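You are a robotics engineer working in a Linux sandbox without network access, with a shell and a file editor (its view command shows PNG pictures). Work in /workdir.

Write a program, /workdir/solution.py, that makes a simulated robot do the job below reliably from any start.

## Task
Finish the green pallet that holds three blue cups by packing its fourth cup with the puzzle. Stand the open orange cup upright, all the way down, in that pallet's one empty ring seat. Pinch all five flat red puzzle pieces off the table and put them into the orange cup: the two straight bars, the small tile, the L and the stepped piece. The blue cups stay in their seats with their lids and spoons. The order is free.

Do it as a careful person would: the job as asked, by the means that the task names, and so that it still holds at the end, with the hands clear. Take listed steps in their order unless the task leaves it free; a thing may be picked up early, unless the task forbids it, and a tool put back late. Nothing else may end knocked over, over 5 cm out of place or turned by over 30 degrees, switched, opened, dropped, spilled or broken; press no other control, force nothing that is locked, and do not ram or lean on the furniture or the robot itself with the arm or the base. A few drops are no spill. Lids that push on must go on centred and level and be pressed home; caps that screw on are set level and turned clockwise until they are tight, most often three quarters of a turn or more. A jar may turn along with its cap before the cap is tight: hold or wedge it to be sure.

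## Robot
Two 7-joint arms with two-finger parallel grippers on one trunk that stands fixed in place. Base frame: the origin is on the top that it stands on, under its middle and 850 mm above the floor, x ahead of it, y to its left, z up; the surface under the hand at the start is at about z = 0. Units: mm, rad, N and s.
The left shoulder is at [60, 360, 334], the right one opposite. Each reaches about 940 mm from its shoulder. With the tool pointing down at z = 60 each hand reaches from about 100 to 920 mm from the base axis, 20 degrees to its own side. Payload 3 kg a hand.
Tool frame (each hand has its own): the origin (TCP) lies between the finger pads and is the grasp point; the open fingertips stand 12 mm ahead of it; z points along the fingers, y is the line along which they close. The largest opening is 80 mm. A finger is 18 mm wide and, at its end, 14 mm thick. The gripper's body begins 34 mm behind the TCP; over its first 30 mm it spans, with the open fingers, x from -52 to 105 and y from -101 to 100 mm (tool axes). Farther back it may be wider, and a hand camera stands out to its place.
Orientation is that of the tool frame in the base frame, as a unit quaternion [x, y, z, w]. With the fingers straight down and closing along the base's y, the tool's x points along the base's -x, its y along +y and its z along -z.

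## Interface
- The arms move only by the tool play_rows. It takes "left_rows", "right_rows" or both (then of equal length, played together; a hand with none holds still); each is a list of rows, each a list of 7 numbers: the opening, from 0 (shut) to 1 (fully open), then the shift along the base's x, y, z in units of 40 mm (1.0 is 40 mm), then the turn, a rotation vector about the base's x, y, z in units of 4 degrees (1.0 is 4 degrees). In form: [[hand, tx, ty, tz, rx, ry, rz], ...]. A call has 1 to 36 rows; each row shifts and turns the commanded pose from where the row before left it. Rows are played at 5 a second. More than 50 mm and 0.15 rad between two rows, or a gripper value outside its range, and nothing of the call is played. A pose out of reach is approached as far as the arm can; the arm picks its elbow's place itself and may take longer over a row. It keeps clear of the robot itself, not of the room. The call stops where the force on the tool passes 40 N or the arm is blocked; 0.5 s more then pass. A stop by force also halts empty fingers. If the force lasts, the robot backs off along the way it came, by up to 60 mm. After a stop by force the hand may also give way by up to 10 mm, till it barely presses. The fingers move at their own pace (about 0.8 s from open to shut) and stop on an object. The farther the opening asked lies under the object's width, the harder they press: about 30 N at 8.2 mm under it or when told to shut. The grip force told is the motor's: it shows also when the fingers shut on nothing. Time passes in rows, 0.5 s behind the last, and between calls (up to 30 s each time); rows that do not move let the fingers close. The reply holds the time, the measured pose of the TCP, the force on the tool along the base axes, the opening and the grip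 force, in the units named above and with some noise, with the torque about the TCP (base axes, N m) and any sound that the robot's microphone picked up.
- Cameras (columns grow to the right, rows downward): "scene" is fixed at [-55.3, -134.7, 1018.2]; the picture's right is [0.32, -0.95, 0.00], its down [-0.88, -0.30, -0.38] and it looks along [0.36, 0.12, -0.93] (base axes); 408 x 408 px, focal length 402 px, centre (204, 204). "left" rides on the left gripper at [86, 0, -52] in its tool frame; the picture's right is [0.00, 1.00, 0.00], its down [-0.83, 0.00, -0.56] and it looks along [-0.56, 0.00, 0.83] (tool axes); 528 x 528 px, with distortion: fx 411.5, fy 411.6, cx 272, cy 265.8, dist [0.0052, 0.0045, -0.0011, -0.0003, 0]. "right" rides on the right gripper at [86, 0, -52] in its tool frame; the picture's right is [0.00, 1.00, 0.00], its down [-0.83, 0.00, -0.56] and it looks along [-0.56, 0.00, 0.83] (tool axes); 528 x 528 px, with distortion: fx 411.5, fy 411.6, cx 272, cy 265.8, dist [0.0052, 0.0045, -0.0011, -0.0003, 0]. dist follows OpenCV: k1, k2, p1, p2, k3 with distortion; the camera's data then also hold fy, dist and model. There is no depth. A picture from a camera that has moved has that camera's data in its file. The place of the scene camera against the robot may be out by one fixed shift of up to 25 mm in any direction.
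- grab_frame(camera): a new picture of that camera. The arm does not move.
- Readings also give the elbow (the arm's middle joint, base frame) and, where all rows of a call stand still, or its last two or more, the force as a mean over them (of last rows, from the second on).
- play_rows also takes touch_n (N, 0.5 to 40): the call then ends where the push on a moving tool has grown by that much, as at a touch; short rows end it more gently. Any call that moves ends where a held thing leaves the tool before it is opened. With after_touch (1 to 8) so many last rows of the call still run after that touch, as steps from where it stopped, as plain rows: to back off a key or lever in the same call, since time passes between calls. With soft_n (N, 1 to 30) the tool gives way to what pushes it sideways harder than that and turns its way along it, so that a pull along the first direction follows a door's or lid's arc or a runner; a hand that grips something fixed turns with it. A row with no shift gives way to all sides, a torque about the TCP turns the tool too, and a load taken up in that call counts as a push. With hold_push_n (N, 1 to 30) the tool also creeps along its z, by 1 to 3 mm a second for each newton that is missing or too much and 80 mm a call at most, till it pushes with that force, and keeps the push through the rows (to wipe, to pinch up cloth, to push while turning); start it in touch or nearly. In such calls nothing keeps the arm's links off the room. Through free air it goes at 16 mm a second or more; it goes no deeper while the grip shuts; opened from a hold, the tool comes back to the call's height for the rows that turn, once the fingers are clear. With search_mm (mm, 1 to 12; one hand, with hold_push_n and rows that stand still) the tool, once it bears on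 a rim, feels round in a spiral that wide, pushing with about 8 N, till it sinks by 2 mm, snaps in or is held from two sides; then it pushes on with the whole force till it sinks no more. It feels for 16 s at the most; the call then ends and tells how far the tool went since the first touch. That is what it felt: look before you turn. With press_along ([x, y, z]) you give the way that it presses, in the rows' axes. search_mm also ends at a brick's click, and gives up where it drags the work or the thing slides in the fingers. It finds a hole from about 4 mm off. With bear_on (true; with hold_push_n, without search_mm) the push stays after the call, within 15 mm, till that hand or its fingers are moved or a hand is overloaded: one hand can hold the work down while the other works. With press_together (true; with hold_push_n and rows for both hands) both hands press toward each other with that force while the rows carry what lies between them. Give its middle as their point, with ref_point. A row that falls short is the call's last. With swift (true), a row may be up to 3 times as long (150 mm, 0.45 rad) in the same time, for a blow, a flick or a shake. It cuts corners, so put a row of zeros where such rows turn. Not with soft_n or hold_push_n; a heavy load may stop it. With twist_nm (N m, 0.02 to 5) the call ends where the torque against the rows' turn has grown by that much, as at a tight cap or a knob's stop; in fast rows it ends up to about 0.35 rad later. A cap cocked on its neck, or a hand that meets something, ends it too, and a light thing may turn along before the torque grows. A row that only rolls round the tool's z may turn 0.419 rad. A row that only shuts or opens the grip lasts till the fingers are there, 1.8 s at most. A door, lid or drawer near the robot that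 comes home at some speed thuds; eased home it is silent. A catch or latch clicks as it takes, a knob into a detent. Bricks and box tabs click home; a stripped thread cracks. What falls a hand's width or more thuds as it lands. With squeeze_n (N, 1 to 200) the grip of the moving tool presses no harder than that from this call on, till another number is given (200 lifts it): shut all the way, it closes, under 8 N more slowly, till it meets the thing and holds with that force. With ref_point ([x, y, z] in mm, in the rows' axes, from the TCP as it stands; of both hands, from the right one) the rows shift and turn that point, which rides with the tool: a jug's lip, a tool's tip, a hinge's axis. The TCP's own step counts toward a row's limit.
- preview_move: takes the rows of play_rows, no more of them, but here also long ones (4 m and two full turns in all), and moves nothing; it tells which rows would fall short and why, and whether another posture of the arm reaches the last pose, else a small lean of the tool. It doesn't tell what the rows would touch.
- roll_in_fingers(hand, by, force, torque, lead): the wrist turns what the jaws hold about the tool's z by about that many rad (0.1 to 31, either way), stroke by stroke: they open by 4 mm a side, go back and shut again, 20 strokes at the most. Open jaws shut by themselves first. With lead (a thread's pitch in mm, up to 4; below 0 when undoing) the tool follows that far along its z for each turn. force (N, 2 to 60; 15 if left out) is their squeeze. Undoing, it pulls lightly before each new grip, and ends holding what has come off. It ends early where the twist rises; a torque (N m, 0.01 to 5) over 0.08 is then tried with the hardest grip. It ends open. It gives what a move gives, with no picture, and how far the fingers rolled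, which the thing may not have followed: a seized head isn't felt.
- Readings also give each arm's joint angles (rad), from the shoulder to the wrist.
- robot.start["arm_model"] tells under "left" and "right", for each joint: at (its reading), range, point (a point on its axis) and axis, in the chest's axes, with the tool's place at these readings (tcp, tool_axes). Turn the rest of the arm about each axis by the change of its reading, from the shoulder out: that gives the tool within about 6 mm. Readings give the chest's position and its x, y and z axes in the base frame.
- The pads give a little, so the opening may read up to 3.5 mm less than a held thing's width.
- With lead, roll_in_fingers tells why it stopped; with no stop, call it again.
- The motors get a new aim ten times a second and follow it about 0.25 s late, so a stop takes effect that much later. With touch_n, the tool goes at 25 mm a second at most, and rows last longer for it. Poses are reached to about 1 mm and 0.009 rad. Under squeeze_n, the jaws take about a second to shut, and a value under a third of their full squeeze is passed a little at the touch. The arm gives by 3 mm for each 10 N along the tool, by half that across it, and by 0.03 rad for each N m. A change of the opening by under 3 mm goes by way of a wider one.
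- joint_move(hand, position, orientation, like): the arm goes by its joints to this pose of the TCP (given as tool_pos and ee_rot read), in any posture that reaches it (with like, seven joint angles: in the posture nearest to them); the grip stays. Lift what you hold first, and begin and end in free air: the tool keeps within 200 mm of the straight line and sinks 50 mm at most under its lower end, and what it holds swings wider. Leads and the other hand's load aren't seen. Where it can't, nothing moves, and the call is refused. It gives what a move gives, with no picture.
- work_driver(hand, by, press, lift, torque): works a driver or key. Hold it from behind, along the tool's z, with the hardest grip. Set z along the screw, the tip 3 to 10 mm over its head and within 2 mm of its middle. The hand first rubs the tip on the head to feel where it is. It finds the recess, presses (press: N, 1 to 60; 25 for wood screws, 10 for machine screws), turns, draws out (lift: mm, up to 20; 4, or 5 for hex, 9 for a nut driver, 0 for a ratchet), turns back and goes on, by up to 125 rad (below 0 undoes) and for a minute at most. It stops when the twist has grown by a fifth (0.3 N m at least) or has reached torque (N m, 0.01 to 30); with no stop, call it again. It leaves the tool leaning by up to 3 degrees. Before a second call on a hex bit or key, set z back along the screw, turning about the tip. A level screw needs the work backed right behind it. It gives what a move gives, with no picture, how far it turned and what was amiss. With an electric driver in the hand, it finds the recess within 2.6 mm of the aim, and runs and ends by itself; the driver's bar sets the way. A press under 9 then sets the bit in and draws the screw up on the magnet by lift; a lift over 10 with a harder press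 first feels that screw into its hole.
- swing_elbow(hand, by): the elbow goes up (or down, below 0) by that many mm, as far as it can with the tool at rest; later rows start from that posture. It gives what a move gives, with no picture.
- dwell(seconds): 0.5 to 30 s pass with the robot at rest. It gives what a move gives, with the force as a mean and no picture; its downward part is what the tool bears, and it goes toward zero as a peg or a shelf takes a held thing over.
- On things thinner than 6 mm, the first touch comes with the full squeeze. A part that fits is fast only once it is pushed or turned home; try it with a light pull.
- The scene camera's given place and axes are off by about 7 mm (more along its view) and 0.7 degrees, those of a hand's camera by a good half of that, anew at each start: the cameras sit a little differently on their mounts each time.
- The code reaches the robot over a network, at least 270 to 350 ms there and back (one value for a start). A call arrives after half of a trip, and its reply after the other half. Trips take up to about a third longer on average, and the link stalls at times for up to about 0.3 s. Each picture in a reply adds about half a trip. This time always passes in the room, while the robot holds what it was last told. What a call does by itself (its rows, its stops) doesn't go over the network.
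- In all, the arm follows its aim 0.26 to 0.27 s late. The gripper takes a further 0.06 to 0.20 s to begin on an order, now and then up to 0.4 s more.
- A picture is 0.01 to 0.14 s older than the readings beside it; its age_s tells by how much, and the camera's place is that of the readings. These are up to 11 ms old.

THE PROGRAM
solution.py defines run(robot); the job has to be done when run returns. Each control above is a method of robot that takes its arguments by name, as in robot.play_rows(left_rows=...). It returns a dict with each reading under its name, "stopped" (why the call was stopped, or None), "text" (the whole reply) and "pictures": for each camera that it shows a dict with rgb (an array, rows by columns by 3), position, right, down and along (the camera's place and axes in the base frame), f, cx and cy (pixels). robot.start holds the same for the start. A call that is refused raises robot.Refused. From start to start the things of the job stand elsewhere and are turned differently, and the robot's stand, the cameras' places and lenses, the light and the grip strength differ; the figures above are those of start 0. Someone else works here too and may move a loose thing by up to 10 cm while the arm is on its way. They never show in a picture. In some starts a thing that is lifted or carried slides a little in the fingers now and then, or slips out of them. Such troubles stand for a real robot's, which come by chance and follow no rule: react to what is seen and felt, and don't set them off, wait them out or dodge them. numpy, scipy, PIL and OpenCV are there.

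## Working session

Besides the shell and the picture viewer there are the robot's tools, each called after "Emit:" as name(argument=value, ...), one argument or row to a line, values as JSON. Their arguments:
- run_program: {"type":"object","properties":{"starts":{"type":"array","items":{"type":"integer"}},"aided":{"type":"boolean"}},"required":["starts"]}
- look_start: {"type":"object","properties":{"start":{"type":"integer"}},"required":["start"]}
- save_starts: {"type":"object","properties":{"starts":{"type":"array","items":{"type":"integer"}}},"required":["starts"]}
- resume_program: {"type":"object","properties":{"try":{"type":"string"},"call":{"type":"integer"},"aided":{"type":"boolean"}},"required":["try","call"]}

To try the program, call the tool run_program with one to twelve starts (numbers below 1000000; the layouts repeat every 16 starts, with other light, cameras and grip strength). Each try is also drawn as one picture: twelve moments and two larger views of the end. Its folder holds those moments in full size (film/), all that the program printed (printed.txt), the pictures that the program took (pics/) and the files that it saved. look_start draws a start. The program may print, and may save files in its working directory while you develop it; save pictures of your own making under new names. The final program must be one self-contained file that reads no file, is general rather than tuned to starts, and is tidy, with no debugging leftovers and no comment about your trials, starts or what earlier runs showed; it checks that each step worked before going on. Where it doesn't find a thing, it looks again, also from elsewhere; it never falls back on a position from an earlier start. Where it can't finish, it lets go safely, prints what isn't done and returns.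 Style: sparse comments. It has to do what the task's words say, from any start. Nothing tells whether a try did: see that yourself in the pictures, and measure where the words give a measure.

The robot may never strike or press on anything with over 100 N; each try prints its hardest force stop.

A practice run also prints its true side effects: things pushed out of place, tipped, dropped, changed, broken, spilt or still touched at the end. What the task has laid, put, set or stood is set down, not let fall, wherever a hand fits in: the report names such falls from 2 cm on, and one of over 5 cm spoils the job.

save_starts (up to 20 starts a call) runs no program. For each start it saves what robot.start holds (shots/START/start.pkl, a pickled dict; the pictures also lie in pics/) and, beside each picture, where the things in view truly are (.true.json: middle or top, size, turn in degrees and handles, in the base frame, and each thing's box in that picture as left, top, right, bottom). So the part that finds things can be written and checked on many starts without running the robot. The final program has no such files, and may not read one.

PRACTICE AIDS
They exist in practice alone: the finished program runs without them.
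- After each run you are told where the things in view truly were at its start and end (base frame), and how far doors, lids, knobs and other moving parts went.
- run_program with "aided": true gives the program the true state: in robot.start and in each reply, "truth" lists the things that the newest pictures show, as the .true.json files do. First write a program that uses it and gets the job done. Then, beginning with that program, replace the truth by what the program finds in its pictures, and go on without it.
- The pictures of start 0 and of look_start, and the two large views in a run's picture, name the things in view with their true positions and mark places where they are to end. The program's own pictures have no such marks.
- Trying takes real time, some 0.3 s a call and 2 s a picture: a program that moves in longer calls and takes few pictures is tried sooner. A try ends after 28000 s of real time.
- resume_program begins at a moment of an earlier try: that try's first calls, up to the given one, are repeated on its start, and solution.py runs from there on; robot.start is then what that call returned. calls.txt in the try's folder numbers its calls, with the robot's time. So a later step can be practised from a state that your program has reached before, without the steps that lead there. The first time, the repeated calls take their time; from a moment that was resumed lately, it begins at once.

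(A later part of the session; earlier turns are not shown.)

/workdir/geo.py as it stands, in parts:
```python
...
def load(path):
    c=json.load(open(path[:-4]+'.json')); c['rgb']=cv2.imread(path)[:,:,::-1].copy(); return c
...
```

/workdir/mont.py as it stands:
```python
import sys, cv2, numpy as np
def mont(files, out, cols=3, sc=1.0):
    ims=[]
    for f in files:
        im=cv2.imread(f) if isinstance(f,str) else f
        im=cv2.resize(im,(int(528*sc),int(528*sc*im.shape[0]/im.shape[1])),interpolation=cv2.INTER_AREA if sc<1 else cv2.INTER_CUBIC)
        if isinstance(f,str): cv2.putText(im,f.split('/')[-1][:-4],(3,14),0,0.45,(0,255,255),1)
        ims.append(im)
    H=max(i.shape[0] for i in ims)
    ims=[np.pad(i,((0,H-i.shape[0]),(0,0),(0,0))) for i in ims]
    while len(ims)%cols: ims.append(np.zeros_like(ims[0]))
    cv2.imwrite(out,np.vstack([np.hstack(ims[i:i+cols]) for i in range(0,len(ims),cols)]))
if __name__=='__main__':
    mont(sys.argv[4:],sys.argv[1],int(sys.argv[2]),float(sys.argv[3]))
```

Emit:
run_program(
  starts=[812,813,814,815,816,817,818,819,820,821,822,823],
)

```text
start 812: the program ran to its end; ended at 456 s after 195 calls; force stops 0; side effects: none; picture: runs/030_start812/film.png
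truly, at the start (base frame, mm): cup middle [307.0, 7.0, 48.0], turned 158.0 degrees; loaded pallet front right seat top [347.0, 140.0, 27.0], turned -90.0 degrees; L-shaped puzzle piece middle [291.0, -445.0, 3.0], turned 41.0 degrees; stepped puzzle piece middle [540.0, -466.0, 3.0], turned -148.0 degrees; puzzle tile middle [287.0, -173.0, 3.0], turned -75.0 degrees; puzzle bar middle [278.0, -252.0, 3.0], turned 100.0 degrees; puzzle bar middle [492.0, -181.0, 3.0], turned 109.0 degrees; coffee spoon middle [490.0, 102.0, 92.0], turned -66.0 degrees; lid stopper middle [449.0, 129.0, 131.0], turned to 0.0 degrees (shut 0.0, open 80.0); cup lid middle [464.0, 143.0, 119.0], turned -54.0 degrees; cup middle [466.0, 134.0, 75.0], turned -54.0 degrees; suction tool middle [524.0, -608.0, 60.0], turned -152.0 degrees; cup lid middle [459.0, 248.0, 119.0], turned 74.0 degrees; cup lid middle [345.0, 244.0, 119.0], turned 141.0 degrees; lid stopper middle [353.0, 263.0, 131.0], turned to 0.0 degrees (shut 0.0, open 80.0); cup middle [463.0, 255.0, 75.0], turned 74.0 degrees
truly, at the end (base frame, mm): cup middle [355.0, 146.0, 75.0], turned 42.0 degrees; loaded pallet front right seat top [347.0, 140.0, 27.0], turned -90.0 degrees; L-shaped puzzle piece middle [349.0, 140.0, 53.0], turned 113.0 degrees; stepped puzzle piece middle [349.0, 139.0, 46.0], turned -82.0 degrees; puzzle bar middle [351.0, 142.0, 59.0], turned 136.0 degrees; lid stopper middle [449.0, 129.0, 131.0], turned to 0.0 degrees (shut 0.0, open 80.0); cup lid middle [464.0, 143.0, 119.0], turned -54.0 degrees; cup lid middle [345.0, 244.0, 119.0], turned 141.0 degrees; lid stopper middle [353.0, 263.0, 131.0], turned to 0.0 degrees (shut 0.0, open 80.0); coffee spoon middle [490.0, 102.0, 92.0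], turned -62.0 degrees; lid stopper middle [472.0, 235.0, 131.0], turned to 0.0 degrees (shut 0.0, open 80.0); cup lid middle [459.0, 248.0, 119.0], turned 74.0 degrees; coffee spoon middle [309.0, 277.0, 92.0], turned 133.0 degrees; cup middle [466.0, 134.0, 75.0], turned -54.0 degrees; cup middle [340.0, 252.0, 75.0], turned 141.0 degrees; coffee spoon middle [474.0, 293.0, 92.0], turned 66.0 degrees
truly, parts that move: lid stopper turns from 0 (shut) to 80 (open) degrees: 0 at the start, 0 to 0 on the way, 0 at the end; lid stopper turns from 0 (shut) to 80 (open) degrees: 0 at the start, 0 to 0 on the way, 0 at the end; lid stopper turns from 0 (shut) to 80 (open) degrees: 0 at the start, 0 to 0 on the way, 0 at the end; lid stopper turns from 0 (shut) to 80 (open) degrees: 0 at the start, 0 to 0 on the way, 0 at the end
Setback: the bar is not where it was
Setback: the piece slipped out over the cup
Not done: only 4 of 5 red pieces were seen going into the cup.

start 813: the program ran to its end; ended at 339 s after 144 calls; force stops 0; side effects: none; picture: runs/030_start813/film.png
truly, at the start (base frame, mm): cup middle [278.0, -65.0, 48.0], turned -92.0 degrees; loaded pallet front right seat top [403.0, 91.0, 27.0], turned -90.0 degrees; L-shaped puzzle piece middle [329.0, -321.0, 3.0], turned 64.0 degrees; stepped puzzle piece middle [470.0, -405.0, 3.0], turned -172.0 degrees; puzzle tile middle [528.0, -280.0, 3.0], turned -156.0 degrees; puzzle bar middle [381.0, -296.0, 3.0], turned 89.0 degrees; puzzle bar middle [455.0, -474.0, 3.0], turned -67.0 degrees; coffee spoon middle [546.0, 53.0, 92.0], turned -66.0 degrees; cup lid middle [520.0, 94.0, 119.0], turned -54.0 degrees; cup middle [522.0, 85.0, 75.0], turned -54.0 degrees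; lid stopper middle [528.0, 186.0, 131.0], turned to 0.0 degrees (shut 0.0, open 80.0); cup lid middle [515.0, 199.0, 119.0], turned 74.0 degrees; coffee spoon middle [530.0, 245.0, 92.0], turned 62.0 degrees; cup lid middle [400.0, 195.0, 119.0], turned 141.0 degrees; cup pallet middle [460.0, 145.0, 25.0], turned -90.0 degrees; lid stopper middle [409.0, 214.0, 131.0], turned to 0.0 degrees (shut 0.0, open 80.0)
truly, at the end (base frame, mm): cup middle [409.0, 85.0, 75.0], turned -48.0 degrees; loaded pallet front right seat top [403.0, 91.0, 27.0], turned -90.0 degrees; L-shaped puzzle piece middle [401.0, 88.0, 54.0], turned 107.0 degrees; stepped puzzle piece middle [399.0, 91.0, 41.0], turned 64.0 degrees; puzzle tile middle [404.0, 91.0, 47.0], turned -112.0 degrees; puzzle bar middle [405.0, 94.0, 34.0], turned 145.0 degrees; puzzle bar middle [404.0, 92.0, 60.0], turned 45.0 degrees; lid stopper middle [505.0, 81.0, 131.0], turned to 0.0 degrees (shut 0.0, open 80.0); cup lid middle [520.0, 94.0, 119.0], turned -54.0 degrees; cup lid middle [400.0, 195.0, 119.0], turned 141.0 degrees; lid stopper middle [409.0, 214.0, 131.0], turned to 0.0 degrees (shut 0.0, open 80.0); coffee spoon middle [546.0, 53.0, 92.0], turned -62.0 degrees; lid stopper middle [528.0, 186.0, 131.0], turned to 0.0 degrees (shut 0.0, open 80.0); cup lid middle [515.0, 199.0, 119.0], turned 74.0 degrees; coffee spoon middle [365.0, 228.0, 92.0], turned 133.0 degrees; cup middle [522.0, 85.0, 75.0], turned -54.0 degrees
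truly, parts that move: lid stopper turns from 0 (shut) to 80 (open) degrees: 0 at the start, 0 to 0 on the way, 0 at the end; lid stopper turns from 0 (shut) to 80 (open) degrees: 0 at the start, 0 to 0 on the way, 0 at the end; lid stopper turns from 0 (shut) to 80 (open) degrees: 0 at the start, 0 to 0 on the way, 0 at the end; lid stopper turns from 0 (shut) to 80 (open) degrees: 0 at the start, 0 to 0 on the way, 0 at the end
Done: the cup is seated and holds the five red pieces.

start 814: the program ran to its end; ended at 486 s after 207 calls; force stops 0; side effects: none; picture: runs/030_start814/film.png
truly, at the start (base frame, mm): cup middle [392.0, 98.0, 48.0], turned 74.0 degrees; loaded pallet front right seat top [453.0, 233.0, 27.0], turned -90.0 degrees; L-shaped puzzle piece middle [186.0, -181.0, 3.0], turned 94.0 degrees; stepped puzzle piece middle [338.0, -107.0, 3.0], turned -39.0 degrees; puzzle tile middle [450.0, -156.0, 3.0], turned -36.0 degrees; puzzle bar middle [604.0, -430.0, 3.0], turned 137.0 degrees; puzzle bar middle [452.0, -381.0, 3.0], turned -79.0 degrees; lid stopper middle [555.0, 223.0, 131.0], turned to 0.0 degrees (shut 0.0, open 80.0); coffee spoon middle [596.0, 195.0, 92.0], turned -66.0 degrees; cup lid middle [570.0, 236.0, 119.0], turned -54.0 degrees; cup middle [572.0, 227.0, 75.0], turned -54.0 degrees; lid stopper middle [578.0, 328.0, 131.0], turned to 0.0 degrees (shut 0.0, open 80.0); cup lid middle [450.0, 337.0, 119.0], turned 141.0 degrees; cup lid middle [565.0, 341.0, 119.0], turned 74.0 degrees; lid stopper middle [459.0, 356.0, 131.0], turned to 0.0 degrees (shut 0.0, open 80.0); cup pallet middle [510.0, 287.0, 25.0], turned -90.0 degrees
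truly, at the end (base frame, mm): cup middle [460.0, 240.0, 75.0], turned 44.0 degrees; loaded pallet front right seat top [453.0, 234.0, 27.0], turned -90.0 degrees; L-shaped puzzle piece middle [454.0, 234.0, 50.0], turned 83.0 degrees; stepped puzzle piece middle [455.0, 238.0, 55.0], turned -21.0 degrees; puzzle tile middle [454.0, 234.0, 34.0], turned -19.0 degrees; puzzle bar middle [456.0, 240.0, 61.0], turned -139.0 degrees; puzzle bar middle [452.0, 232.0, 40.0], turned -45.0 degrees; lid stopper middle [555.0, 223.0, 131.0], turned to 0.0 degrees (shut 0.0, open 80.0); cup lid middle [570.0, 236.0, 119.0], turned -54.0 degrees; cup lid middle [450.0, 337.0, 119.0], turned 141.0 degrees; lid stopper middle [459.0, 356.0, 131.0], turned to 0.0 degrees (shut 0.0, open 80.0); coffee spoon middle [596.0, 195.0, 92.0], turned -62.0 degrees; lid stopper middle [578.0, 328.0, 131.0], turned to 0.0 degrees (shut 0.0, open 80.0); cup lid middle [565.0, 341.0, 119.0], turned 74.0 degrees; coffee spoon middle [415.0, 370.0, 92.0], turned 133.0 degrees; cup middle [572.0, 227.0, 75.0], turned -54.0 degrees
truly, parts that move: lid stopper turns from 0 (shut) to 80 (open) degrees: 0 at the start, 0 to 0 on the way, 0 at the end; lid stopper turns from 0 (shut) to 80 (open) degrees: 0 at the start, 0 to 0 on the way, 0 at the end; lid stopper turns from 0 (shut) to 80 (open) degrees: 0 at the start, 0 to 0 on the way, 0 at the end; lid stopper turns from 0 (shut) to 80 (open) degrees: 0 at the start, 0 to 0 on the way, 0 at the end
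Setback: the cup is not where it was
Setback: a move ended early (stopped in row 12 (right hand): the held thing left the tool; the commanded pose is now the measured one)
Done: the cup is seated and holds the five red pieces.

start 815: the program ran to its end; ended at 366 s after 146 calls; force stops 0; side effects: none; picture: runs/030_start815/film.png
truly, at the start (base frame, mm): cup middle [280.0, -95.0, 48.0], turned -159.0 degrees; loaded pallet front right seat top [453.0, 71.0, 27.0], turned -90.0 degrees; L-shaped puzzle piece middle [409.0, -346.0, 3.0], turned 63.0 degrees; stepped puzzle piece middle [430.0, -719.0, 41.0], turned 166.0 degrees; puzzle tile middle [594.0, -556.0, 3.0], turned 57.0 degrees; puzzle bar middle [576.0, -265.0, 3.0], turned -92.0 degrees; puzzle bar middle [470.0, -307.0, 3.0], turned 24.0 degrees; coffee spoon middle [596.0, 33.0, 92.0], turned -66.0 degrees; lid stopper middle [555.0, 61.0, 131.0], turned to 0.0 degrees (shut 0.0, open 80.0); cup lid middle [570.0, 74.0, 119.0], turned -54.0 degrees; cup middle [572.0, 65.0, 75.0], turned -54.0 degrees; suction tool middle [525.0, -608.0, 60.0], turned -152.0 degrees; cup lid middle [565.0, 179.0, 119.0], turned 74.0 degrees; cup pallet middle [250.0, -605.0, 25.0], turned -90.0 degrees; cup middle [569.0, 187.0, 75.0], turned 74.0 degrees; cup pallet middle [510.0, 125.0, 25.0], turned -90.0 degrees
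truly, at the end (base frame, mm): cup middle [459.0, 76.0, 75.0], turned 45.0 degrees; loaded pallet front right seat top [453.0, 71.0, 27.0], turned -90.0 degrees; L-shaped puzzle piece middle [452.0, 69.0, 46.0], turned 120.0 degrees; stepped puzzle piece middle [458.0, 70.0, 63.0], turned -95.0 degrees; puzzle tile middle [462.0, 74.0, 55.0], turned 112.0 degrees; puzzle bar middle [459.0, 75.0, 49.0], turned -55.0 degrees; puzzle bar middle [454.0, 71.0, 34.0], turned 63.0 degrees; lid stopper middle [555.0, 61.0, 131.0], turned to 0.0 degrees (shut 0.0, open 80.0); cup lid middle [570.0, 74.0, 119.0], turned -54.0 degrees; cup lid middle [450.0, 175.0, 119.0], turned 141.0 degrees; lid stopper middle [459.0, 194.0, 131.0], turned to 0.0 degrees (shut 0.0, open 80.0); coffee spoon middle [596.0, 33.0, 92.0], turned -62.0 degrees; lid stopper middle [578.0, 166.0, 131.0], turned to 0.0 degrees (shut 0.0, open 80.0); cup lid middle [565.0, 179.0, 119.0], turned 74.0 degrees; coffee spoon middle [415.0, 208.0, 92.0], turned 133.0 degrees; cup middle [572.0, 65.0, 75.0], turned -54.0 degrees
truly, parts that move: lid stopper turns from 0 (shut) to 80 (open) degrees: 0 at the start, 0 to 0 on the way, 0 at the end; lid stopper turns from 0 (shut) to 80 (open) degrees: 0 at the start, 0 to 0 on the way, 0 at the end; lid stopper turns from 0 (shut) to 80 (open) degrees: 0 at the start, 0 to 0 on the way, 0 at the end; lid stopper turns from 0 (shut) to 80 (open) degrees: 0 at the start, 0 to 0 on the way, 0 at the end
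Done: the cup is seated and holds the five red pieces.

start 816: the program ran to its end; ended at 434 s after 180 calls; force stops 0; side effects: none; picture: runs/030_start816/film.png
truly, at the start (base frame, mm): cup middle [215.0, -57.0, 48.0], turned -48.0 degrees; loaded pallet front right seat top [239.0, 119.0, 27.0], turned -45.0 degrees; L-shaped puzzle piece middle [339.0, -80.0, 3.0], turned 62.0 degrees; stepped puzzle piece middle [397.0, -428.0, 3.0], turned -162.0 degrees; puzzle tile middle [378.0, -284.0, 3.0], turned -159.0 degrees; puzzle bar middle [497.0, -67.0, 3.0], turned -164.0 degrees; puzzle bar middle [562.0, -218.0, 3.0], turned -25.0 degrees; coffee spoon middle [367.0, 193.0, 92.0], turned -21.0 degrees; lid stopper middle [318.0, 183.0, 131.0], turned to 0.0 degrees (shut 0.0, open 80.0); cup lid middle [320.0, 204.0, 119.0], turned -9.0 degrees; cup pallet middle [569.0, -498.0, 25.0], turned -45.0 degrees; lid stopper middle [260.0, 275.0, 131.0], turned to 0.0 degrees (shut 0.0, open 80.0); cup lid middle [242.0, 275.0, 119.0], turned 119.0 degrees; puzzle tile middle [336.0, -237.0, 3.0], turned -45.0 degrees; cup pallet middle [241.0, 197.0, 25.0], turned -45.0 degrees
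truly, at the end (base frame, mm): cup middle [247.0, 123.0, 75.0], turned 13.0 degrees; loaded pallet front right seat top [239.0, 119.0, 27.0], turned -45.0 degrees; L-shaped puzzle piece middle [239.0, 121.0, 49.0], turned 91.0 degrees; stepped puzzle piece middle [239.0, 119.0, 54.0], turned -89.0 degrees; puzzle tile middle [243.0, 114.0, 59.0], turned -88.0 degrees; puzzle bar middle [240.0, 120.0, 34.0], turned -145.0 degrees; puzzle bar middle [240.0, 119.0, 40.0], turned 23.0 degrees; lid stopper middle [318.0, 184.0, 131.0], turned to 0.0 degrees (shut 0.0, open 80.0); cup lid middle [320.0, 204.0, 119.0], turned -9.0 degrees; cup lid middle [163.0, 191.0, 119.0], turned -174.0 degrees; lid stopper middle [157.0, 210.0, 131.0], turned to 0.0 degrees (shut 0.0, open 80.0); coffee spoon middle [366.0, 193.0, 92.0], turned -17.0 degrees; lid stopper middle [260.0, 275.0, 131.0], turned to 0.0 degrees (shut 0.0, open 80.0); coffee spoon middle [115.0, 189.0, 92.0], turned 178.0 degrees; cup lid middle [242.0, 275.0, 119.0], turned 119.0 degrees; cup middle [327.0, 199.0, 75.0], turned -9.0 degrees
truly, parts that move: lid stopper turns from 0 (shut) to 80 (open) degrees: 0 at the start, 0 to 0 on the way, 0 at the end; lid stopper turns from 0 (shut) to 80 (open) degrees: 0 at the start, 0 to 0 on the way, 0 at the end; lid stopper turns from 0 (shut) to 80 (open) degrees: 0 at the start, 0 to 0 on the way, 0 at the end; lid stopper turns from 0 (shut) to 80 (open) degrees: 0 at the start, 0 to 0 on the way, 0 at the end
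Setback: the cup did not come between the fingers
Done: the cup is seated and holds the five red pieces.

start 817: the program ran to its end; ended at 502 s after 211 calls; force stops 0; side effects: none; picture: runs/030_start817/film.png
truly, at the start (base frame, mm): cup middle [349.0, -34.0, 48.0], turned -4.0 degrees; loaded pallet front right seat top [453.0, 221.0, 27.0], turned -90.0 degrees; L-shaped puzzle piece middle [198.0, -124.0, 3.0], turned -86.0 degrees; stepped puzzle piece middle [248.0, -298.0, 3.0], turned -54.0 degrees; puzzle tile middle [540.0, -478.0, 3.0], turned 108.0 degrees; puzzle bar middle [573.0, -398.0, 3.0], turned -155.0 degrees; puzzle bar middle [445.0, -175.0, 3.0], turned 85.0 degrees; lid stopper middle [555.0, 211.0, 131.0], turned to 0.0 degrees (shut 0.0, open 80.0); coffee spoon middle [596.0, 183.0, 92.0], turned -66.0 degrees; cup lid middle [570.0, 224.0, 119.0], turned -54.0 degrees; suction tool middle [525.0, -608.0, 60.0], turned -152.0 degrees; cup middle [572.0, 215.0, 75.0], turned -54.0 degrees; cup pallet middle [250.0, -605.0, 25.0], turned -90.0 degrees; lid stopper middle [578.0, 316.0, 131.0], turned to 0.0 degrees (shut 0.0, open 80.0); cup lid middle [450.0, 325.0, 119.0], turned 141.0 degrees; cup lid middle [565.0, 329.0, 119.0], turned 74.0 degrees
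truly, at the end (base frame, mm): cup middle [460.0, 228.0, 75.0], turned 47.0 degrees; loaded pallet front right seat top [453.0, 221.0, 27.0], turned -90.0 degrees; L-shaped puzzle piece middle [456.0, 223.0, 53.0], turned -82.0 degrees; stepped puzzle piece middle [454.0, 222.0, 40.0], turned -7.0 degrees; puzzle tile middle [455.0, 222.0, 46.0], turned 160.0 degrees; puzzle bar middle [455.0, 218.0, 59.0], turned -90.0 degrees; puzzle bar middle [454.0, 223.0, 34.0], turned 107.0 degrees; lid stopper middle [555.0, 211.0, 131.0], turned to 0.0 degrees (shut 0.0, open 80.0); cup lid middle [570.0, 224.0, 119.0], turned -54.0 degrees; cup lid middle [451.0, 325.0, 119.0], turned 141.0 degrees; lid stopper middle [459.0, 344.0, 131.0], turned to 0.0 degrees (shut 0.0, open 80.0); coffee spoon middle [596.0, 183.0, 92.0], turned -61.0 degrees; lid stopper middle [578.0, 316.0, 131.0], turned to 0.0 degrees (shut 0.0, open 80.0); cup lid middle [565.0, 329.0, 119.0], turned 74.0 degrees; coffee spoon middle [415.0, 358.0, 92.0], turned 133.0 degrees; cup middle [572.0, 215.0, 75.0], turned -54.0 degrees
truly, parts that move: lid stopper turns from 0 (shut) to 80 (open) degrees: 0 at the start, 0 to 0 on the way, 0 at the end; lid stopper turns from 0 (shut) to 80 (open) degrees: 0 at the start, 0 to 0 on the way, 0 at the end; lid stopper turns from 0 (shut) to 80 (open) degrees: 0 at the start, 0 to 0 on the way, 0 at the end; lid stopper turns from 0 (shut) to 80 (open) degrees: 0 at the start, 0 to 0 on the way, 0 at the end
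Setback: the cup is not where it was
Setback: a move ended early (stopped in row 20 (right hand): the held thing left the tool; the commanded pose is now the measured one)
Done: the cup is seated and holds the five red pieces.

start 818: the program ran to its end; ended at 545 s after 228 calls; force stops 0; side effects: none; picture: runs/030_start818/film.png
truly, at the start (base frame, mm): cup middle [411.0, -6.0, 48.0], turned -152.0 degrees; loaded pallet front right seat top [453.0, 234.0, 27.0], turned -90.0 degrees; L-shaped puzzle piece middle [376.0, -303.0, 3.0], turned 3.0 degrees; stepped puzzle piece middle [203.0, -235.0, 3.0], turned -72.0 degrees; puzzle tile middle [577.0, -353.0, 3.0], turned 100.0 degrees; puzzle bar middle [409.0, -185.0, 3.0], turned 133.0 degrees; puzzle bar middle [386.0, -420.0, 3.0], turned -36.0 degrees; suction tool middle [525.0, -558.0, 60.0], turned -152.0 degrees; lid stopper middle [555.0, 224.0, 131.0], turned to 0.0 degrees (shut 0.0, open 80.0); coffee spoon middle [596.0, 196.0, 92.0], turned -66.0 degrees; cup lid middle [570.0, 237.0, 119.0], turned -54.0 degrees; cup middle [572.0, 228.0, 75.0], turned -54.0 degrees; cup pallet middle [250.0, -555.0, 25.0], turned -90.0 degrees; cup lid middle [450.0, 338.0, 119.0], turned 141.0 degrees; coffee spoon middle [415.0, 371.0, 92.0], turned 129.0 degrees; cup middle [446.0, 346.0, 75.0], turned 141.0 degrees
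truly, at the end (base frame, mm): cup middle [460.0, 239.0, 75.0], turned 46.0 degrees; loaded pallet front right seat top [453.0, 234.0, 27.0], turned -90.0 degrees; L-shaped puzzle piece middle [453.0, 232.0, 44.0], turned 39.0 degrees; stepped puzzle piece middle [455.0, 236.0, 62.0], turned -88.0 degrees; puzzle tile middle [455.0, 231.0, 57.0], turned 139.0 degrees; puzzle bar middle [464.0, 238.0, 66.0], turned -59.0 degrees; puzzle bar middle [460.0, 237.0, 47.0], turned 126.0 degrees; lid stopper middle [555.0, 224.0, 131.0], turned to 0.0 degrees (shut 0.0, open 80.0); cup lid middle [570.0, 237.0, 119.0], turned -54.0 degrees; cup lid middle [450.0, 338.0, 119.0], turned 141.0 degrees; lid stopper middle [459.0, 357.0, 131.0], turned to 0.0 degrees (shut 0.0, open 80.0); coffee spoon middle [596.0, 196.0, 92.0], turned -62.0 degrees; lid stopper middle [578.0, 329.0, 131.0], turned to 0.0 degrees (shut 0.0, open 80.0); cup lid middle [565.0, 342.0, 119.0], turned 74.0 degrees; coffee spoon middle [415.0, 371.0, 92.0], turned 133.0 degrees; cup middle [572.0, 228.0, 75.0], turned -54.0 degrees
truly, parts that move: lid stopper turns from 0 (shut) to 80 (open) degrees: 0 at the start, 0 to 0 on the way, 0 at the end; lid stopper turns from 0 (shut) to 80 (open) degrees: 0 at the start, 0 to 0 on the way, 0 at the end; lid stopper turns from 0 (shut) to 80 (open) degrees: 0 at the start, 0 to 0 on the way, 0 at the end; lid stopper turns from 0 (shut) to 80 (open) degrees: 0 at the start, 0 to 0 on the way, 0 at the end
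Setback: a move ended early (stopped in row 13 (right hand): the held thing left the tool; the commanded pose is now the measured one)
Setback: a move ended early (stopped in row 26 (right hand): the held thing left the tool; the commanded pose is now the measured one)
Setback: a move ended early (stopped in row 7 (right hand): the held thing left the tool; the commanded pose is now the measured one)
Setback: a move ended early (stopped in row 18 (right hand): the held thing left the tool; the commanded pose is now the measured one)
Setback: the fingers touched something above the piece's foot
Done: the cup is seated and holds the five red pieces.

start 819: the program ran to its end; ended at 450 s after 193 calls; force stops 0; side effects: none; picture: runs/030_start819/film.png
truly, at the start (base frame, mm): cup middle [361.0, -57.0, 48.0], turned 176.0 degrees; loaded pallet front right seat top [421.0, 190.0, 27.0], turned -90.0 degrees; L-shaped puzzle piece middle [429.0, -175.0, 3.0], turned 5.0 degrees; stepped puzzle piece middle [567.0, -439.0, 3.0], turned -136.0 degrees; puzzle tile middle [389.0, -439.0, 3.0], turned -7.0 degrees; puzzle bar middle [464.0, -402.0, 3.0], turned 133.0 degrees; puzzle bar middle [367.0, -207.0, 3.0], turned -5.0 degrees; suction tool middle [525.0, -558.0, 60.0], turned -152.0 degrees; lid stopper middle [523.0, 180.0, 131.0], turned to 0.0 degrees (shut 0.0, open 80.0); coffee spoon middle [564.0, 152.0, 92.0], turned -66.0 degrees; cup lid middle [538.0, 193.0, 119.0], turned -54.0 degrees; cup pallet middle [250.0, -555.0, 25.0], turned -90.0 degrees; cup middle [540.0, 184.0, 75.0], turned -54.0 degrees; cup lid middle [418.0, 294.0, 119.0], turned 141.0 degrees; lid stopper middle [427.0, 313.0, 131.0], turned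 to 0.0 degrees (shut 0.0, open 80.0)
truly, at the end (base frame, mm): cup middle [429.0, 196.0, 75.0], turned 45.0 degrees; loaded pallet front right seat top [422.0, 191.0, 27.0], turned -90.0 degrees; L-shaped puzzle piece middle [421.0, 192.0, 44.0], turned 31.0 degrees; stepped puzzle piece middle [424.0, 187.0, 54.0], turned -118.0 degrees; puzzle tile middle [423.0, 181.0, 65.0], turned 67.0 degrees; puzzle bar middle [431.0, 189.0, 47.0], turned 75.0 degrees; puzzle bar middle [422.0, 180.0, 58.0], turned 0.0 degrees; lid stopper middle [523.0, 180.0, 131.0], turned to 0.0 degrees (shut 0.0, open 80.0); cup lid middle [539.0, 193.0, 119.0], turned -54.0 degrees; cup lid middle [419.0, 295.0, 119.0], turned 141.0 degrees; lid stopper middle [428.0, 313.0, 131.0], turned to 0.0 degrees (shut 0.0, open 80.0); coffee spoon middle [564.0, 153.0, 92.0], turned -61.0 degrees; lid stopper middle [547.0, 285.0, 131.0], turned to 0.0 degrees (shut 0.0, open 80.0); cup lid middle [534.0, 298.0, 119.0], turned 74.0 degrees; coffee spoon middle [384.0, 327.0, 92.0], turned 134.0 degrees; cup middle [541.0, 184.0, 75.0], turned -54.0 degrees
truly, parts that move: lid stopper turns from 0 (shut) to 80 (open) degrees: 0 at the start, 0 to 0 on the way, 0 at the end; lid stopper turns from 0 (shut) to 80 (open) degrees: 0 at the start, 0 to 0 on the way, 0 at the end; lid stopper turns from 0 (shut) to 80 (open) degrees: 0 at the start, 0 to 0 on the way, 0 at the end; lid stopper turns from 0 (shut) to 80 (open) degrees: 0 at the start, 0 to 0 on the way, 0 at the end; lid stopper turns from 0 (shut) to 80 (open) degrees: 0 at the start, 0 to 0 on the way, 0 at the end
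Setback: a move ended early (stopped in row 9 (right hand): the held thing left the tool; the commanded pose is now the measured one)
Setback: a move ended early (stopped in row 21 (right hand): the held thing left the tool; the commanded pose is now the measured one)
Setback: the tile is not where it was
Done: the cup is seated and holds the five red pieces.

start 820: the program ran to its end; ended at 534 s after 226 calls; force stops 0; side effects: none; picture: runs/030_start820/film.png
truly, at the start (base frame, mm): cup middle [440.0, -63.0, 48.0], turned -7.0 degrees; loaded pallet front right seat top [453.0, 86.0, 27.0], turned -90.0 degrees; L-shaped puzzle piece middle [261.0, -169.0, 3.0], turned -32.0 degrees; stepped puzzle piece middle [626.0, -584.0, 3.0], turned -177.0 degrees; puzzle tile middle [244.0, -458.0, 3.0], turned 41.0 degrees; puzzle bar middle [465.0, -547.0, 3.0], turned -165.0 degrees; puzzle bar middle [535.0, -541.0, 3.0], turned 70.0 degrees; lid stopper middle [555.0, 76.0, 131.0], turned to 0.0 degrees (shut 0.0, open 80.0); cup lid middle [570.0, 89.0, 119.0], turned -54.0 degrees; coffee spoon middle [596.0, 48.0, 92.0], turned -66.0 degrees; cup middle [572.0, 80.0, 75.0], turned -54.0 degrees; lid stopper middle [578.0, 181.0, 131.0], turned to 0.0 degrees (shut 0.0, open 80.0); cup lid middle [565.0, 194.0, 119.0], turned 74.0 degrees; cup middle [446.0, 198.0, 75.0], turned 141.0 degrees; suction tool middle [525.0, -608.0, 60.0], turned -152.0 degrees; cup pallet middle [510.0, 140.0, 25.0], turned -90.0 degrees
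truly, at the end (base frame, mm): cup middle [460.0, 92.0, 75.0], turned 43.0 degrees; loaded pallet front right seat top [453.0, 87.0, 27.0], turned -90.0 degrees; stepped puzzle piece middle [456.0, 80.0, 68.0], turned -161.0 degrees; puzzle tile middle [452.0, 90.0, 34.0], turned 117.0 degrees; puzzle bar middle [461.0, 79.0, 59.0], turned -141.0 degrees; puzzle bar middle [452.0, 78.0, 52.0], turned 171.0 degrees; lid stopper middle [555.0, 76.0, 131.0], turned to 0.0 degrees (shut 0.0, open 80.0); cup lid middle [570.0, 89.0, 119.0], turned -54.0 degrees; cup lid middle [450.0, 190.0, 119.0], turned 141.0 degrees; lid stopper middle [459.0, 209.0, 131.0], turned to 0.0 degrees (shut 0.0, open 80.0); coffee spoon middle [596.0, 48.0, 92.0], turned -62.0 degrees; lid stopper middle [578.0, 181.0, 131.0], turned to 0.0 degrees (shut 0.0, open 80.0); cup lid middle [565.0, 194.0, 119.0], turned 74.0 degrees; coffee spoon middle [415.0, 223.0, 92.0], turned 133.0 degrees; cup middle [572.0, 80.0, 75.0], turned -54.0 degrees; cup middle [446.0, 198.0, 75.0], turned 141.0 degrees
truly, parts that move: lid stopper turns from 0 (shut) to 80 (open) degrees: 0 at the start, 0 to 0 on the way, 0 at the end; lid stopper turns from 0 (shut) to 80 (open) degrees: 0 at the start, 0 to 0 on the way, 0 at the end; lid stopper turns from 0 (shut) to 80 (open) degrees: 0 at the start, 0 to 0 on the way, 0 at the end; lid stopper turns from 0 (shut) to 80 (open) degrees: 0 at the start, 0 to 0 on the way, 0 at the end
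Setback: a move ended early (stopped in row 25 (right hand): the held thing left the tool; the commanded pose is now the measured one)
Setback: a move ended early (stopped in row 13 (right hand): the held thing left the tool; the commanded pose is now the measured one)
Setback: a move ended early (stopped in row 8 (right hand): the held thing left the tool; the commanded pose is now the measured one)
Done: the cup is seated and holds the five red pieces.

start 821: the program ran to its end; ended at 394 s after 175 calls; force stops 0; side effects: none; picture: runs/030_start821/film.png
truly, at the start (base frame, mm): cup middle [310.0, -30.0, 48.0], turned -52.0 degrees; loaded pallet front right seat top [330.0, 190.0, 27.0], turned -90.0 degrees; L-shaped puzzle piece middle [196.0, -303.0, 3.0], turned 13.0 degrees; stepped puzzle piece middle [254.0, -134.0, 3.0], turned -52.0 degrees; puzzle tile middle [110.0, -195.0, 3.0], turned 175.0 degrees; puzzle bar middle [624.0, -163.0, 3.0], turned -114.0 degrees; puzzle bar middle [361.0, -306.0, 3.0], turned -106.0 degrees; lid stopper middle [455.0, 285.0, 131.0], turned to 0.0 degrees (shut 0.0, open 80.0); cup lid middle [442.0, 298.0, 119.0], turned 74.0 degrees; lid stopper middle [336.0, 313.0, 131.0], turned to 0.0 degrees (shut 0.0, open 80.0); lid stopper middle [432.0, 180.0, 131.0], turned to 0.0 degrees (shut 0.0, open 80.0); coffee spoon middle [457.0, 344.0, 92.0], turned 62.0 degrees; cup lid middle [447.0, 193.0, 119.0], turned -54.0 degrees; cup lid middle [327.0, 294.0, 119.0], turned 141.0 degrees; coffee spoon middle [473.0, 152.0, 92.0], turned -66.0 degrees; cup middle [446.0, 306.0, 75.0], turned 74.0 degrees
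truly, at the end (base frame, mm): cup middle [337.0, 186.0, 75.0], turned -45.0 degrees; loaded pallet front right seat top [330.0, 190.0, 27.0], turned -90.0 degrees; L-shaped puzzle piece middle [330.0, 192.0, 49.0], turned 55.0 degrees; stepped puzzle piece middle [329.0, 191.0, 40.0], turned -29.0 degrees; puzzle tile middle [331.0, 191.0, 55.0], turned 168.0 degrees; puzzle bar middle [334.0, 187.0, 60.0], turned -93.0 degrees; lid stopper middle [432.0, 180.0, 131.0], turned to 0.0 degrees (shut 0.0, open 80.0); cup lid middle [447.0, 193.0, 119.0], turned -54.0 degrees; cup lid middle [327.0, 294.0, 119.0], turned 141.0 degrees; lid stopper middle [336.0, 313.0, 131.0], turned to 0.0 degrees (shut 0.0, open 80.0); coffee spoon middle [473.0, 152.0, 92.0], turned -62.0 degrees; lid stopper middle [455.0, 285.0, 131.0], turned to 0.0 degrees (shut 0.0, open 80.0); cup lid middle [442.0, 298.0, 119.0], turned 74.0 degrees; coffee spoon middle [292.0, 327.0, 92.0], turned 133.0 degrees; cup middle [449.0, 184.0, 75.0], turned -54.0 degrees; cup middle [323.0, 302.0, 75.0], turned 141.0 degrees
truly, parts that move: lid stopper turns from 0 (shut) to 80 (open) degrees: 0 at the start, 0 to 0 on the way, 0 at the end; lid stopper turns from 0 (shut) to 80 (open) degrees: 0 at the start, 0 to 0 on the way, 0 at the end; lid stopper turns from 0 (shut) to 80 (open) degrees: 0 at the start, 0 to 0 on the way, 0 at the end; lid stopper turns from 0 (shut) to 80 (open) degrees: 0 at the start, 0 to 0 on the way, 0 at the end
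Setback: the piece is not squarely between the fingers
Done: the cup is seated and holds the five red pieces.

start 822: the program ran to its end; ended at 450 s after 186 calls; force stops 0; side effects: none; picture: runs/030_start822/film.png
truly, at the start (base frame, mm): cup middle [404.0, -40.0, 48.0], turned 22.0 degrees; loaded pallet front right seat top [453.0, 245.0, 27.0], turned -90.0 degrees; L-shaped puzzle piece middle [370.0, -383.0, 3.0], turned -73.0 degrees; stepped puzzle piece middle [293.0, -297.0, 3.0], turned -27.0 degrees; puzzle tile middle [587.0, -335.0, 3.0], turned -161.0 degrees; puzzle bar middle [571.0, -142.0, 3.0], turned -138.0 degrees; puzzle bar middle [509.0, -437.0, 3.0], turned 18.0 degrees; coffee spoon middle [596.0, 207.0, 92.0], turned -66.0 degrees; suction tool middle [524.0, -608.0, 60.0], turned -152.0 degrees; cup lid middle [570.0, 248.0, 119.0], turned -54.0 degrees; cup middle [572.0, 239.0, 75.0], turned -54.0 degrees; cup pallet middle [250.0, -605.0, 25.0], turned -90.0 degrees; cup lid middle [451.0, 349.0, 119.0], turned 141.0 degrees; cup pallet middle [510.0, 299.0, 25.0], turned -90.0 degrees
truly, at the end (base frame, mm): cup middle [458.0, 252.0, 75.0], turned 48.0 degrees; loaded pallet front right seat top [453.0, 245.0, 27.0], turned -90.0 degrees; L-shaped puzzle piece middle [452.0, 249.0, 53.0], turned -18.0 degrees; stepped puzzle piece middle [451.0, 242.0, 59.0], turned 100.0 degrees; puzzle tile middle [452.0, 243.0, 46.0], turned -108.0 degrees; puzzle bar middle [453.0, 244.0, 34.0], turned -110.0 degrees; lid stopper middle [555.0, 234.0, 131.0], turned to 0.0 degrees (shut 0.0, open 80.0); cup lid middle [570.0, 248.0, 119.0], turned -54.0 degrees; cup lid middle [451.0, 349.0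, 119.0], turned 141.0 degrees; lid stopper middle [459.0, 368.0, 131.0], turned to 0.0 degrees (shut 0.0, open 80.0); coffee spoon middle [596.0, 207.0, 92.0], turned -62.0 degrees; lid stopper middle [578.0, 340.0, 131.0], turned to 0.0 degrees (shut 0.0, open 80.0); cup lid middle [565.0, 353.0, 119.0], turned 74.0 degrees; coffee spoon middle [415.0, 382.0, 92.0], turned 133.0 degrees; cup middle [572.0, 239.0, 75.0], turned -54.0 degrees; cup middle [446.0, 357.0, 75.0], turned 141.0 degrees
truly, parts that move: lid stopper turns from 0 (shut) to 80 (open) degrees: 0 at the start, 0 to 0 on the way, 0 at the end; lid stopper turns from 0 (shut) to 80 (open) degrees: 0 at the start, 0 to 0 on the way, 0 at the end; lid stopper turns from 0 (shut) to 80 (open) degrees: 0 at the start, 0 to 0 on the way, 0 at the end; lid stopper turns from 0 (shut) to 80 (open) degrees: 0 at the start, 0 to 0 on the way, 0 at the end; rail carriage slides from 0 (shut) to 300 (open) mm: 0 at the start, 0 to 0 on the way, 0 at the end
Setback: a move ended early (stopped in row 20 (right hand): the held thing left the tool; the commanded pose is now the measured one)
Setback: a move ended early (stopped in row 17 (right hand): the held thing left the tool; the commanded pose is now the measured one)
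Done: the cup is seated and holds the five red pieces.

start 823: the program ran to its end; ended at 420 s after 172 calls; force stops 0; side effects: none; picture: runs/030_start823/film.png
truly, at the start (base frame, mm): cup middle [298.0, 26.0, 48.0], turned 72.0 degrees; loaded pallet front right seat top [453.0, 232.0, 27.0], turned -90.0 degrees; L-shaped puzzle piece middle [198.0, -333.0, 3.0], turned 30.0 degrees; stepped puzzle piece middle [566.0, -285.0, 3.0], turned -50.0 degrees; puzzle tile middle [316.0, -359.0, 3.0], turned 159.0 degrees; puzzle bar middle [564.0, -24.0, 3.0], turned 88.0 degrees; puzzle bar middle [486.0, -234.0, 3.0], turned -117.0 degrees; coffee spoon middle [596.0, 194.0, 92.0], turned -66.0 degrees; lid stopper middle [555.0, 221.0, 131.0], turned to 0.0 degrees (shut 0.0, open 80.0); cup lid middle [570.0, 235.0, 119.0], turned -54.0 degrees; cup middle [572.0, 226.0, 75.0], turned -54.0 degrees; suction tool middle [524.0, -558.0, 60.0], turned -152.0 degrees; lid stopper middle [578.0, 327.0, 131.0], turned to 0.0 degrees (shut 0.0, open 80.0); cup lid middle [565.0, 340.0, 119.0], turned 74.0 degrees; cup middle [569.0, 347.0, 75.0], turned 74.0 degrees; cup lid middle [451.0, 336.0, 119.0], turned 141.0 degrees
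truly, at the end (base frame, mm): cup middle [459.0, 240.0, 75.0], turned 44.0 degrees; loaded pallet front right seat top [453.0, 232.0, 27.0], turned -90.0 degrees; L-shaped puzzle piece middle [451.0, 234.0, 53.0], turned 69.0 degrees; stepped puzzle piece middle [451.0, 231.0, 46.0], turned 6.0 degrees; puzzle tile middle [458.0, 233.0, 59.0], turned -120.0 degrees; puzzle bar middle [456.0, 237.0, 40.0], turned 131.0 degrees; lid stopper middle [555.0, 221.0, 131.0], turned to 0.0 degrees (shut 0.0, open 80.0); cup lid middle [570.0, 235.0, 119.0], turned -54.0 degrees; cup lid middle [451.0, 336.0, 119.0], turned 141.0 degrees; lid stopper middle [459.0, 355.0, 131.0], turned to 0.0 degrees (shut 0.0, open 80.0); coffee spoon middle [596.0, 194.0, 92.0], turned -62.0 degrees; lid stopper middle [578.0, 327.0, 131.0], turned to 0.0 degrees (shut 0.0, open 80.0); cup lid middle [565.0, 340.0, 119.0], turned 74.0 degrees; coffee spoon middle [415.0, 369.0, 92.0], turned 133.0 degrees; cup middle [572.0, 226.0, 75.0], turned -54.0 degrees; cup middle [446.0, 344.0, 75.0], turned 141.0 degrees
truly, parts that move: lid stopper turns from 0 (shut) to 80 (open) degrees: 0 at the start, 0 to 0 on the way, 0 at the end; lid stopper turns from 0 (shut) to 80 (open) degrees: 0 at the start, 0 to 0 on the way, 0 at the end; lid stopper turns from 0 (shut) to 80 (open) degrees: 0 at the start, 0 to 0 on the way, 0 at the end; lid stopper turns from 0 (shut) to 80 (open) degrees: 0 at the start, 0 to 0 on the way, 0 at the end
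Setback: the piece is not squarely between the fingers
Done: the cup is seated and holds the five red pieces.
```

```bash
cd /workdir; cat > tmp/fill.py <<'EOF'
import sys,glob,json,cv2,numpy as np
rows=[]
for r in sys.argv[2:]:
    fs=sorted(glob.glob(f'/workdir/runs/{r}/pics/*right.json'))[1:]
    P=[(f[:-5]+'.png',json.load(open(f))['position']) for f in fs]
    over=[i for i,(f,p) in enumerate(P) if 222<p[2]<250 and p[1]>-30]
    picks=[i for i in over if i+1 not in over]
    row=[]
    for i in picks[:6]:
        im=cv2.imread(P[i][0])[130:430,122:422].copy()
        im=cv2.resize(im,(212,212),interpolation=cv2.INTER_AREA); cv2.putText(im,r[-3:]+' '+P[i][0][-13:-10]+('' if i-1 in over else ' before'),(3,14),0,0.45,(0,255,255),1); row.append(im)
    while len(row)<6: row.append(np.zeros((212,212,3),np.uint8))
    rows.append(np.hstack(row))
cv2.imwrite(sys.argv[1],np.vstack(rows))
EOF
python3 tmp/fill.py tmp/m2.png 030_start812 030_start820 030_start821 030_start822 030_start823
python3 - <<'EOF'
import glob,json,numpy as np
for r in (812,816):
    fs=sorted(glob.glob(f'/workdir/runs/030_start{r}/pics/*right.json'))
    print(r,[(f.split('/')[-1][:3],[int(v) for v in json.load(open(f))['position']]) for f in fs if json.load(open(f))['position'][2]<430])
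EOF
```

```text
812 [('027', [317, -86, 405]), ('030', [405, -393, 379]), ('033', [509, -215, 420]), ('039', [314, 85, 303]), ('041', [300, -178, 371]), ('044', [309, -8, 420]), ('048', [379, -71, 210]), ('055', [252, 118, 197]), ('063', [249, 95, 327]), ('065', [394, 43, 328]), ('069', [523, -260, 114]), ('072', [283, -280, 153]), ('081', [409, 80, 236]), ('086', [413, 77, 236]), ('089', [304, -238, 133]), ('098', [397, 70, 238]), ('104', [476, -510, 131]), ('112', [373, 43, 238]), ('117', [374, 51, 238]), ('120', [266, -476, 153]), ('129', [393, 51, 238]), ('133', [391, 53, 238]), ('160', [417, -307, 115]), ('168', [411, 78, 236]), ('173', [411, 79, 239]), ('221', [115, 179, 351]), ('223', [230, -63, 349]), ('225', [500, -41, 349]), ('227', [248, 95, 328]), ('230', [394, 41, 327])]
816 [('028', [322, -89, 403]), ('031', [405, -397, 378]), ('033', [513, -222, 419]), ('039', [218, 60, 305]), ('041', [223, -232, 373]), ('044', [205, -63, 419]), ('048', [115, -19, 210]), ('082', [218, 60, 303]), ('085', [264, -226, 374]), ('087', [278, -58, 420]), ('091', [188, -72, 208]), ('097', [211, 26, 198]), ('107', [149, 57, 327]), ('109', [301, 29, 327]), ('113', [414, -91, 117]), ('121', [169, 69, 238]), ('126', [168, 71, 238]), ('129', [485, -181, 116]), ('137', [161, 86, 238]), ('142', [162, 84, 237]), ('145', [298, -168, 117]), ('153', [233, 23, 237]), ('158', [230, 20, 238]), ('161', [306, -458, 116]), ('169', [247, 31, 238]), ('174', [247, 32, 237]), ('177', [295, -315, 114]), ('185', [245, 35, 237]), ('189', [246, 34, 238]), ('212', [150, 60, 327]), ('214', [301, 29, 327])]
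```

View /workdir/tmp/m2.png

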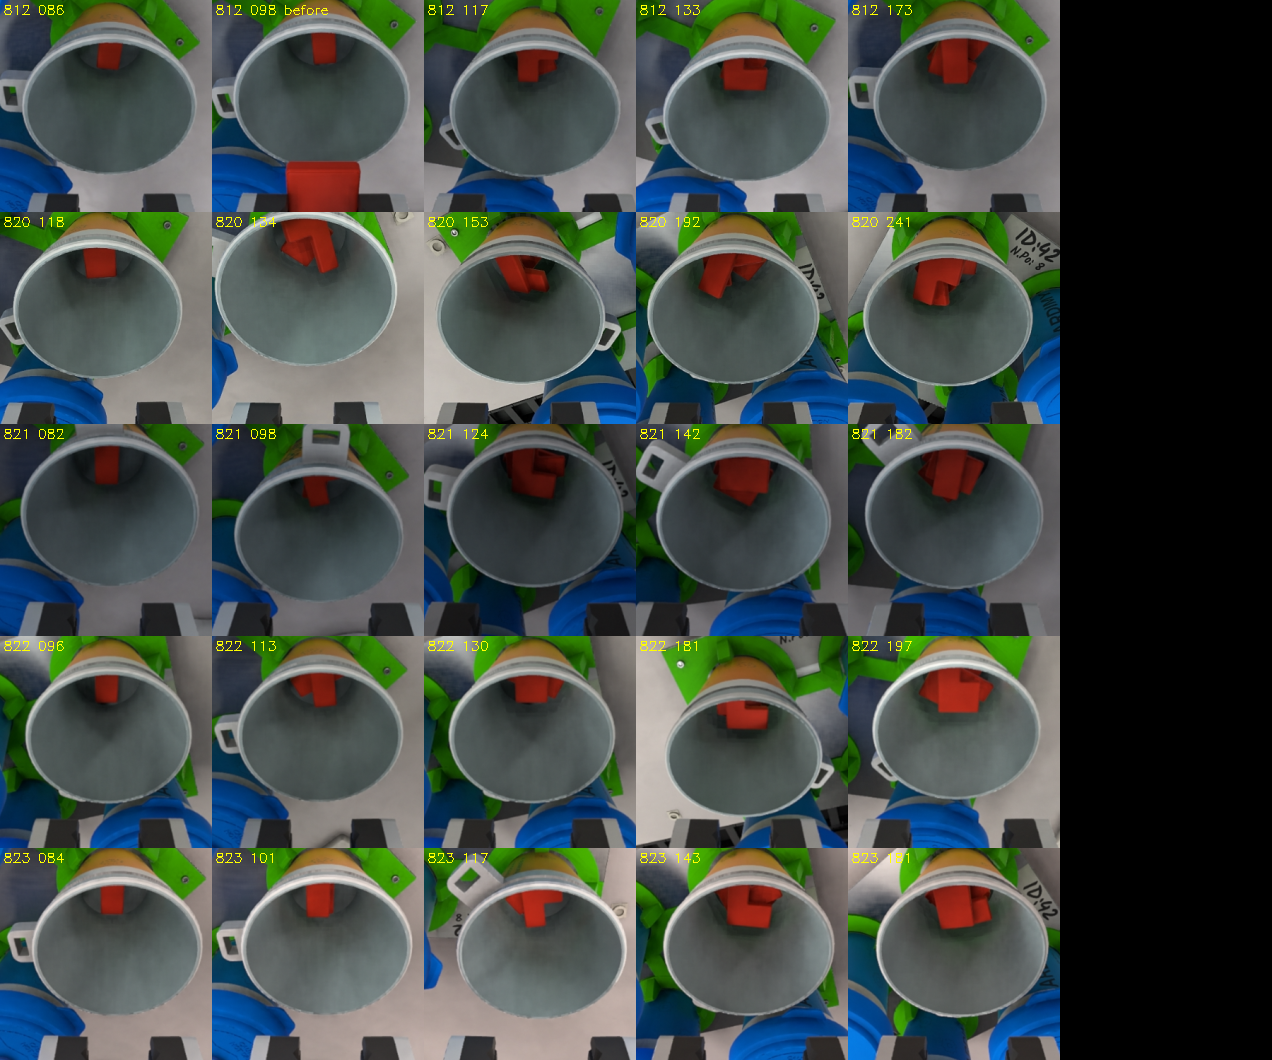

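```bash
cd /workdir; p=runs/030_start812/pics; q=runs/030_start816/pics; ls $q | grep right.png | sed -n 17,22p | tr '\n' ' '; python3 - <<'EOF'
import cv2,numpy as np,glob
from mont import mont
p='/workdir/runs/030_start812/pics/'; q='/workdir/runs/030_start816/pics/'
crop=lambda f: cv2.imread(f)[130:430,122:422].copy()
mont([crop(p+'098_right.png'),crop(p+'112_right.png'),p+'227_right.png',p+'230_right.png',q+'044_right.png',q+'048_right.png',q+'087_right.png',q+'091_right.png'],'/workdir/tmp/m.png',4,0.6)
EOF
sed -n 34,50p runs/030_start816/calls.txt | tr '\n' ';'
```

```text
044_right.png 048_right.png 058_right.png 060_right.png 063_right.png 065_right.png 34 82.8 s grab_frame;35 84.9 s preview_move;36 89.4 s play_rows;37 89.7 s grab_frame;38 95.2 s play_rows;39 97.7 s play_rows;40 99.6 s play_rows;41 101.7 s play_rows;42 103.5 s play_rows;43 107.8 s play_rows;44 108.2 s grab_frame;45 111.8 s play_rows;46 112.2 s grab_frame;47 114.7 s play_rows;48 115.1 s grab_frame;49 117.3 s play_rows;50 117.7 s grab_frame;
```

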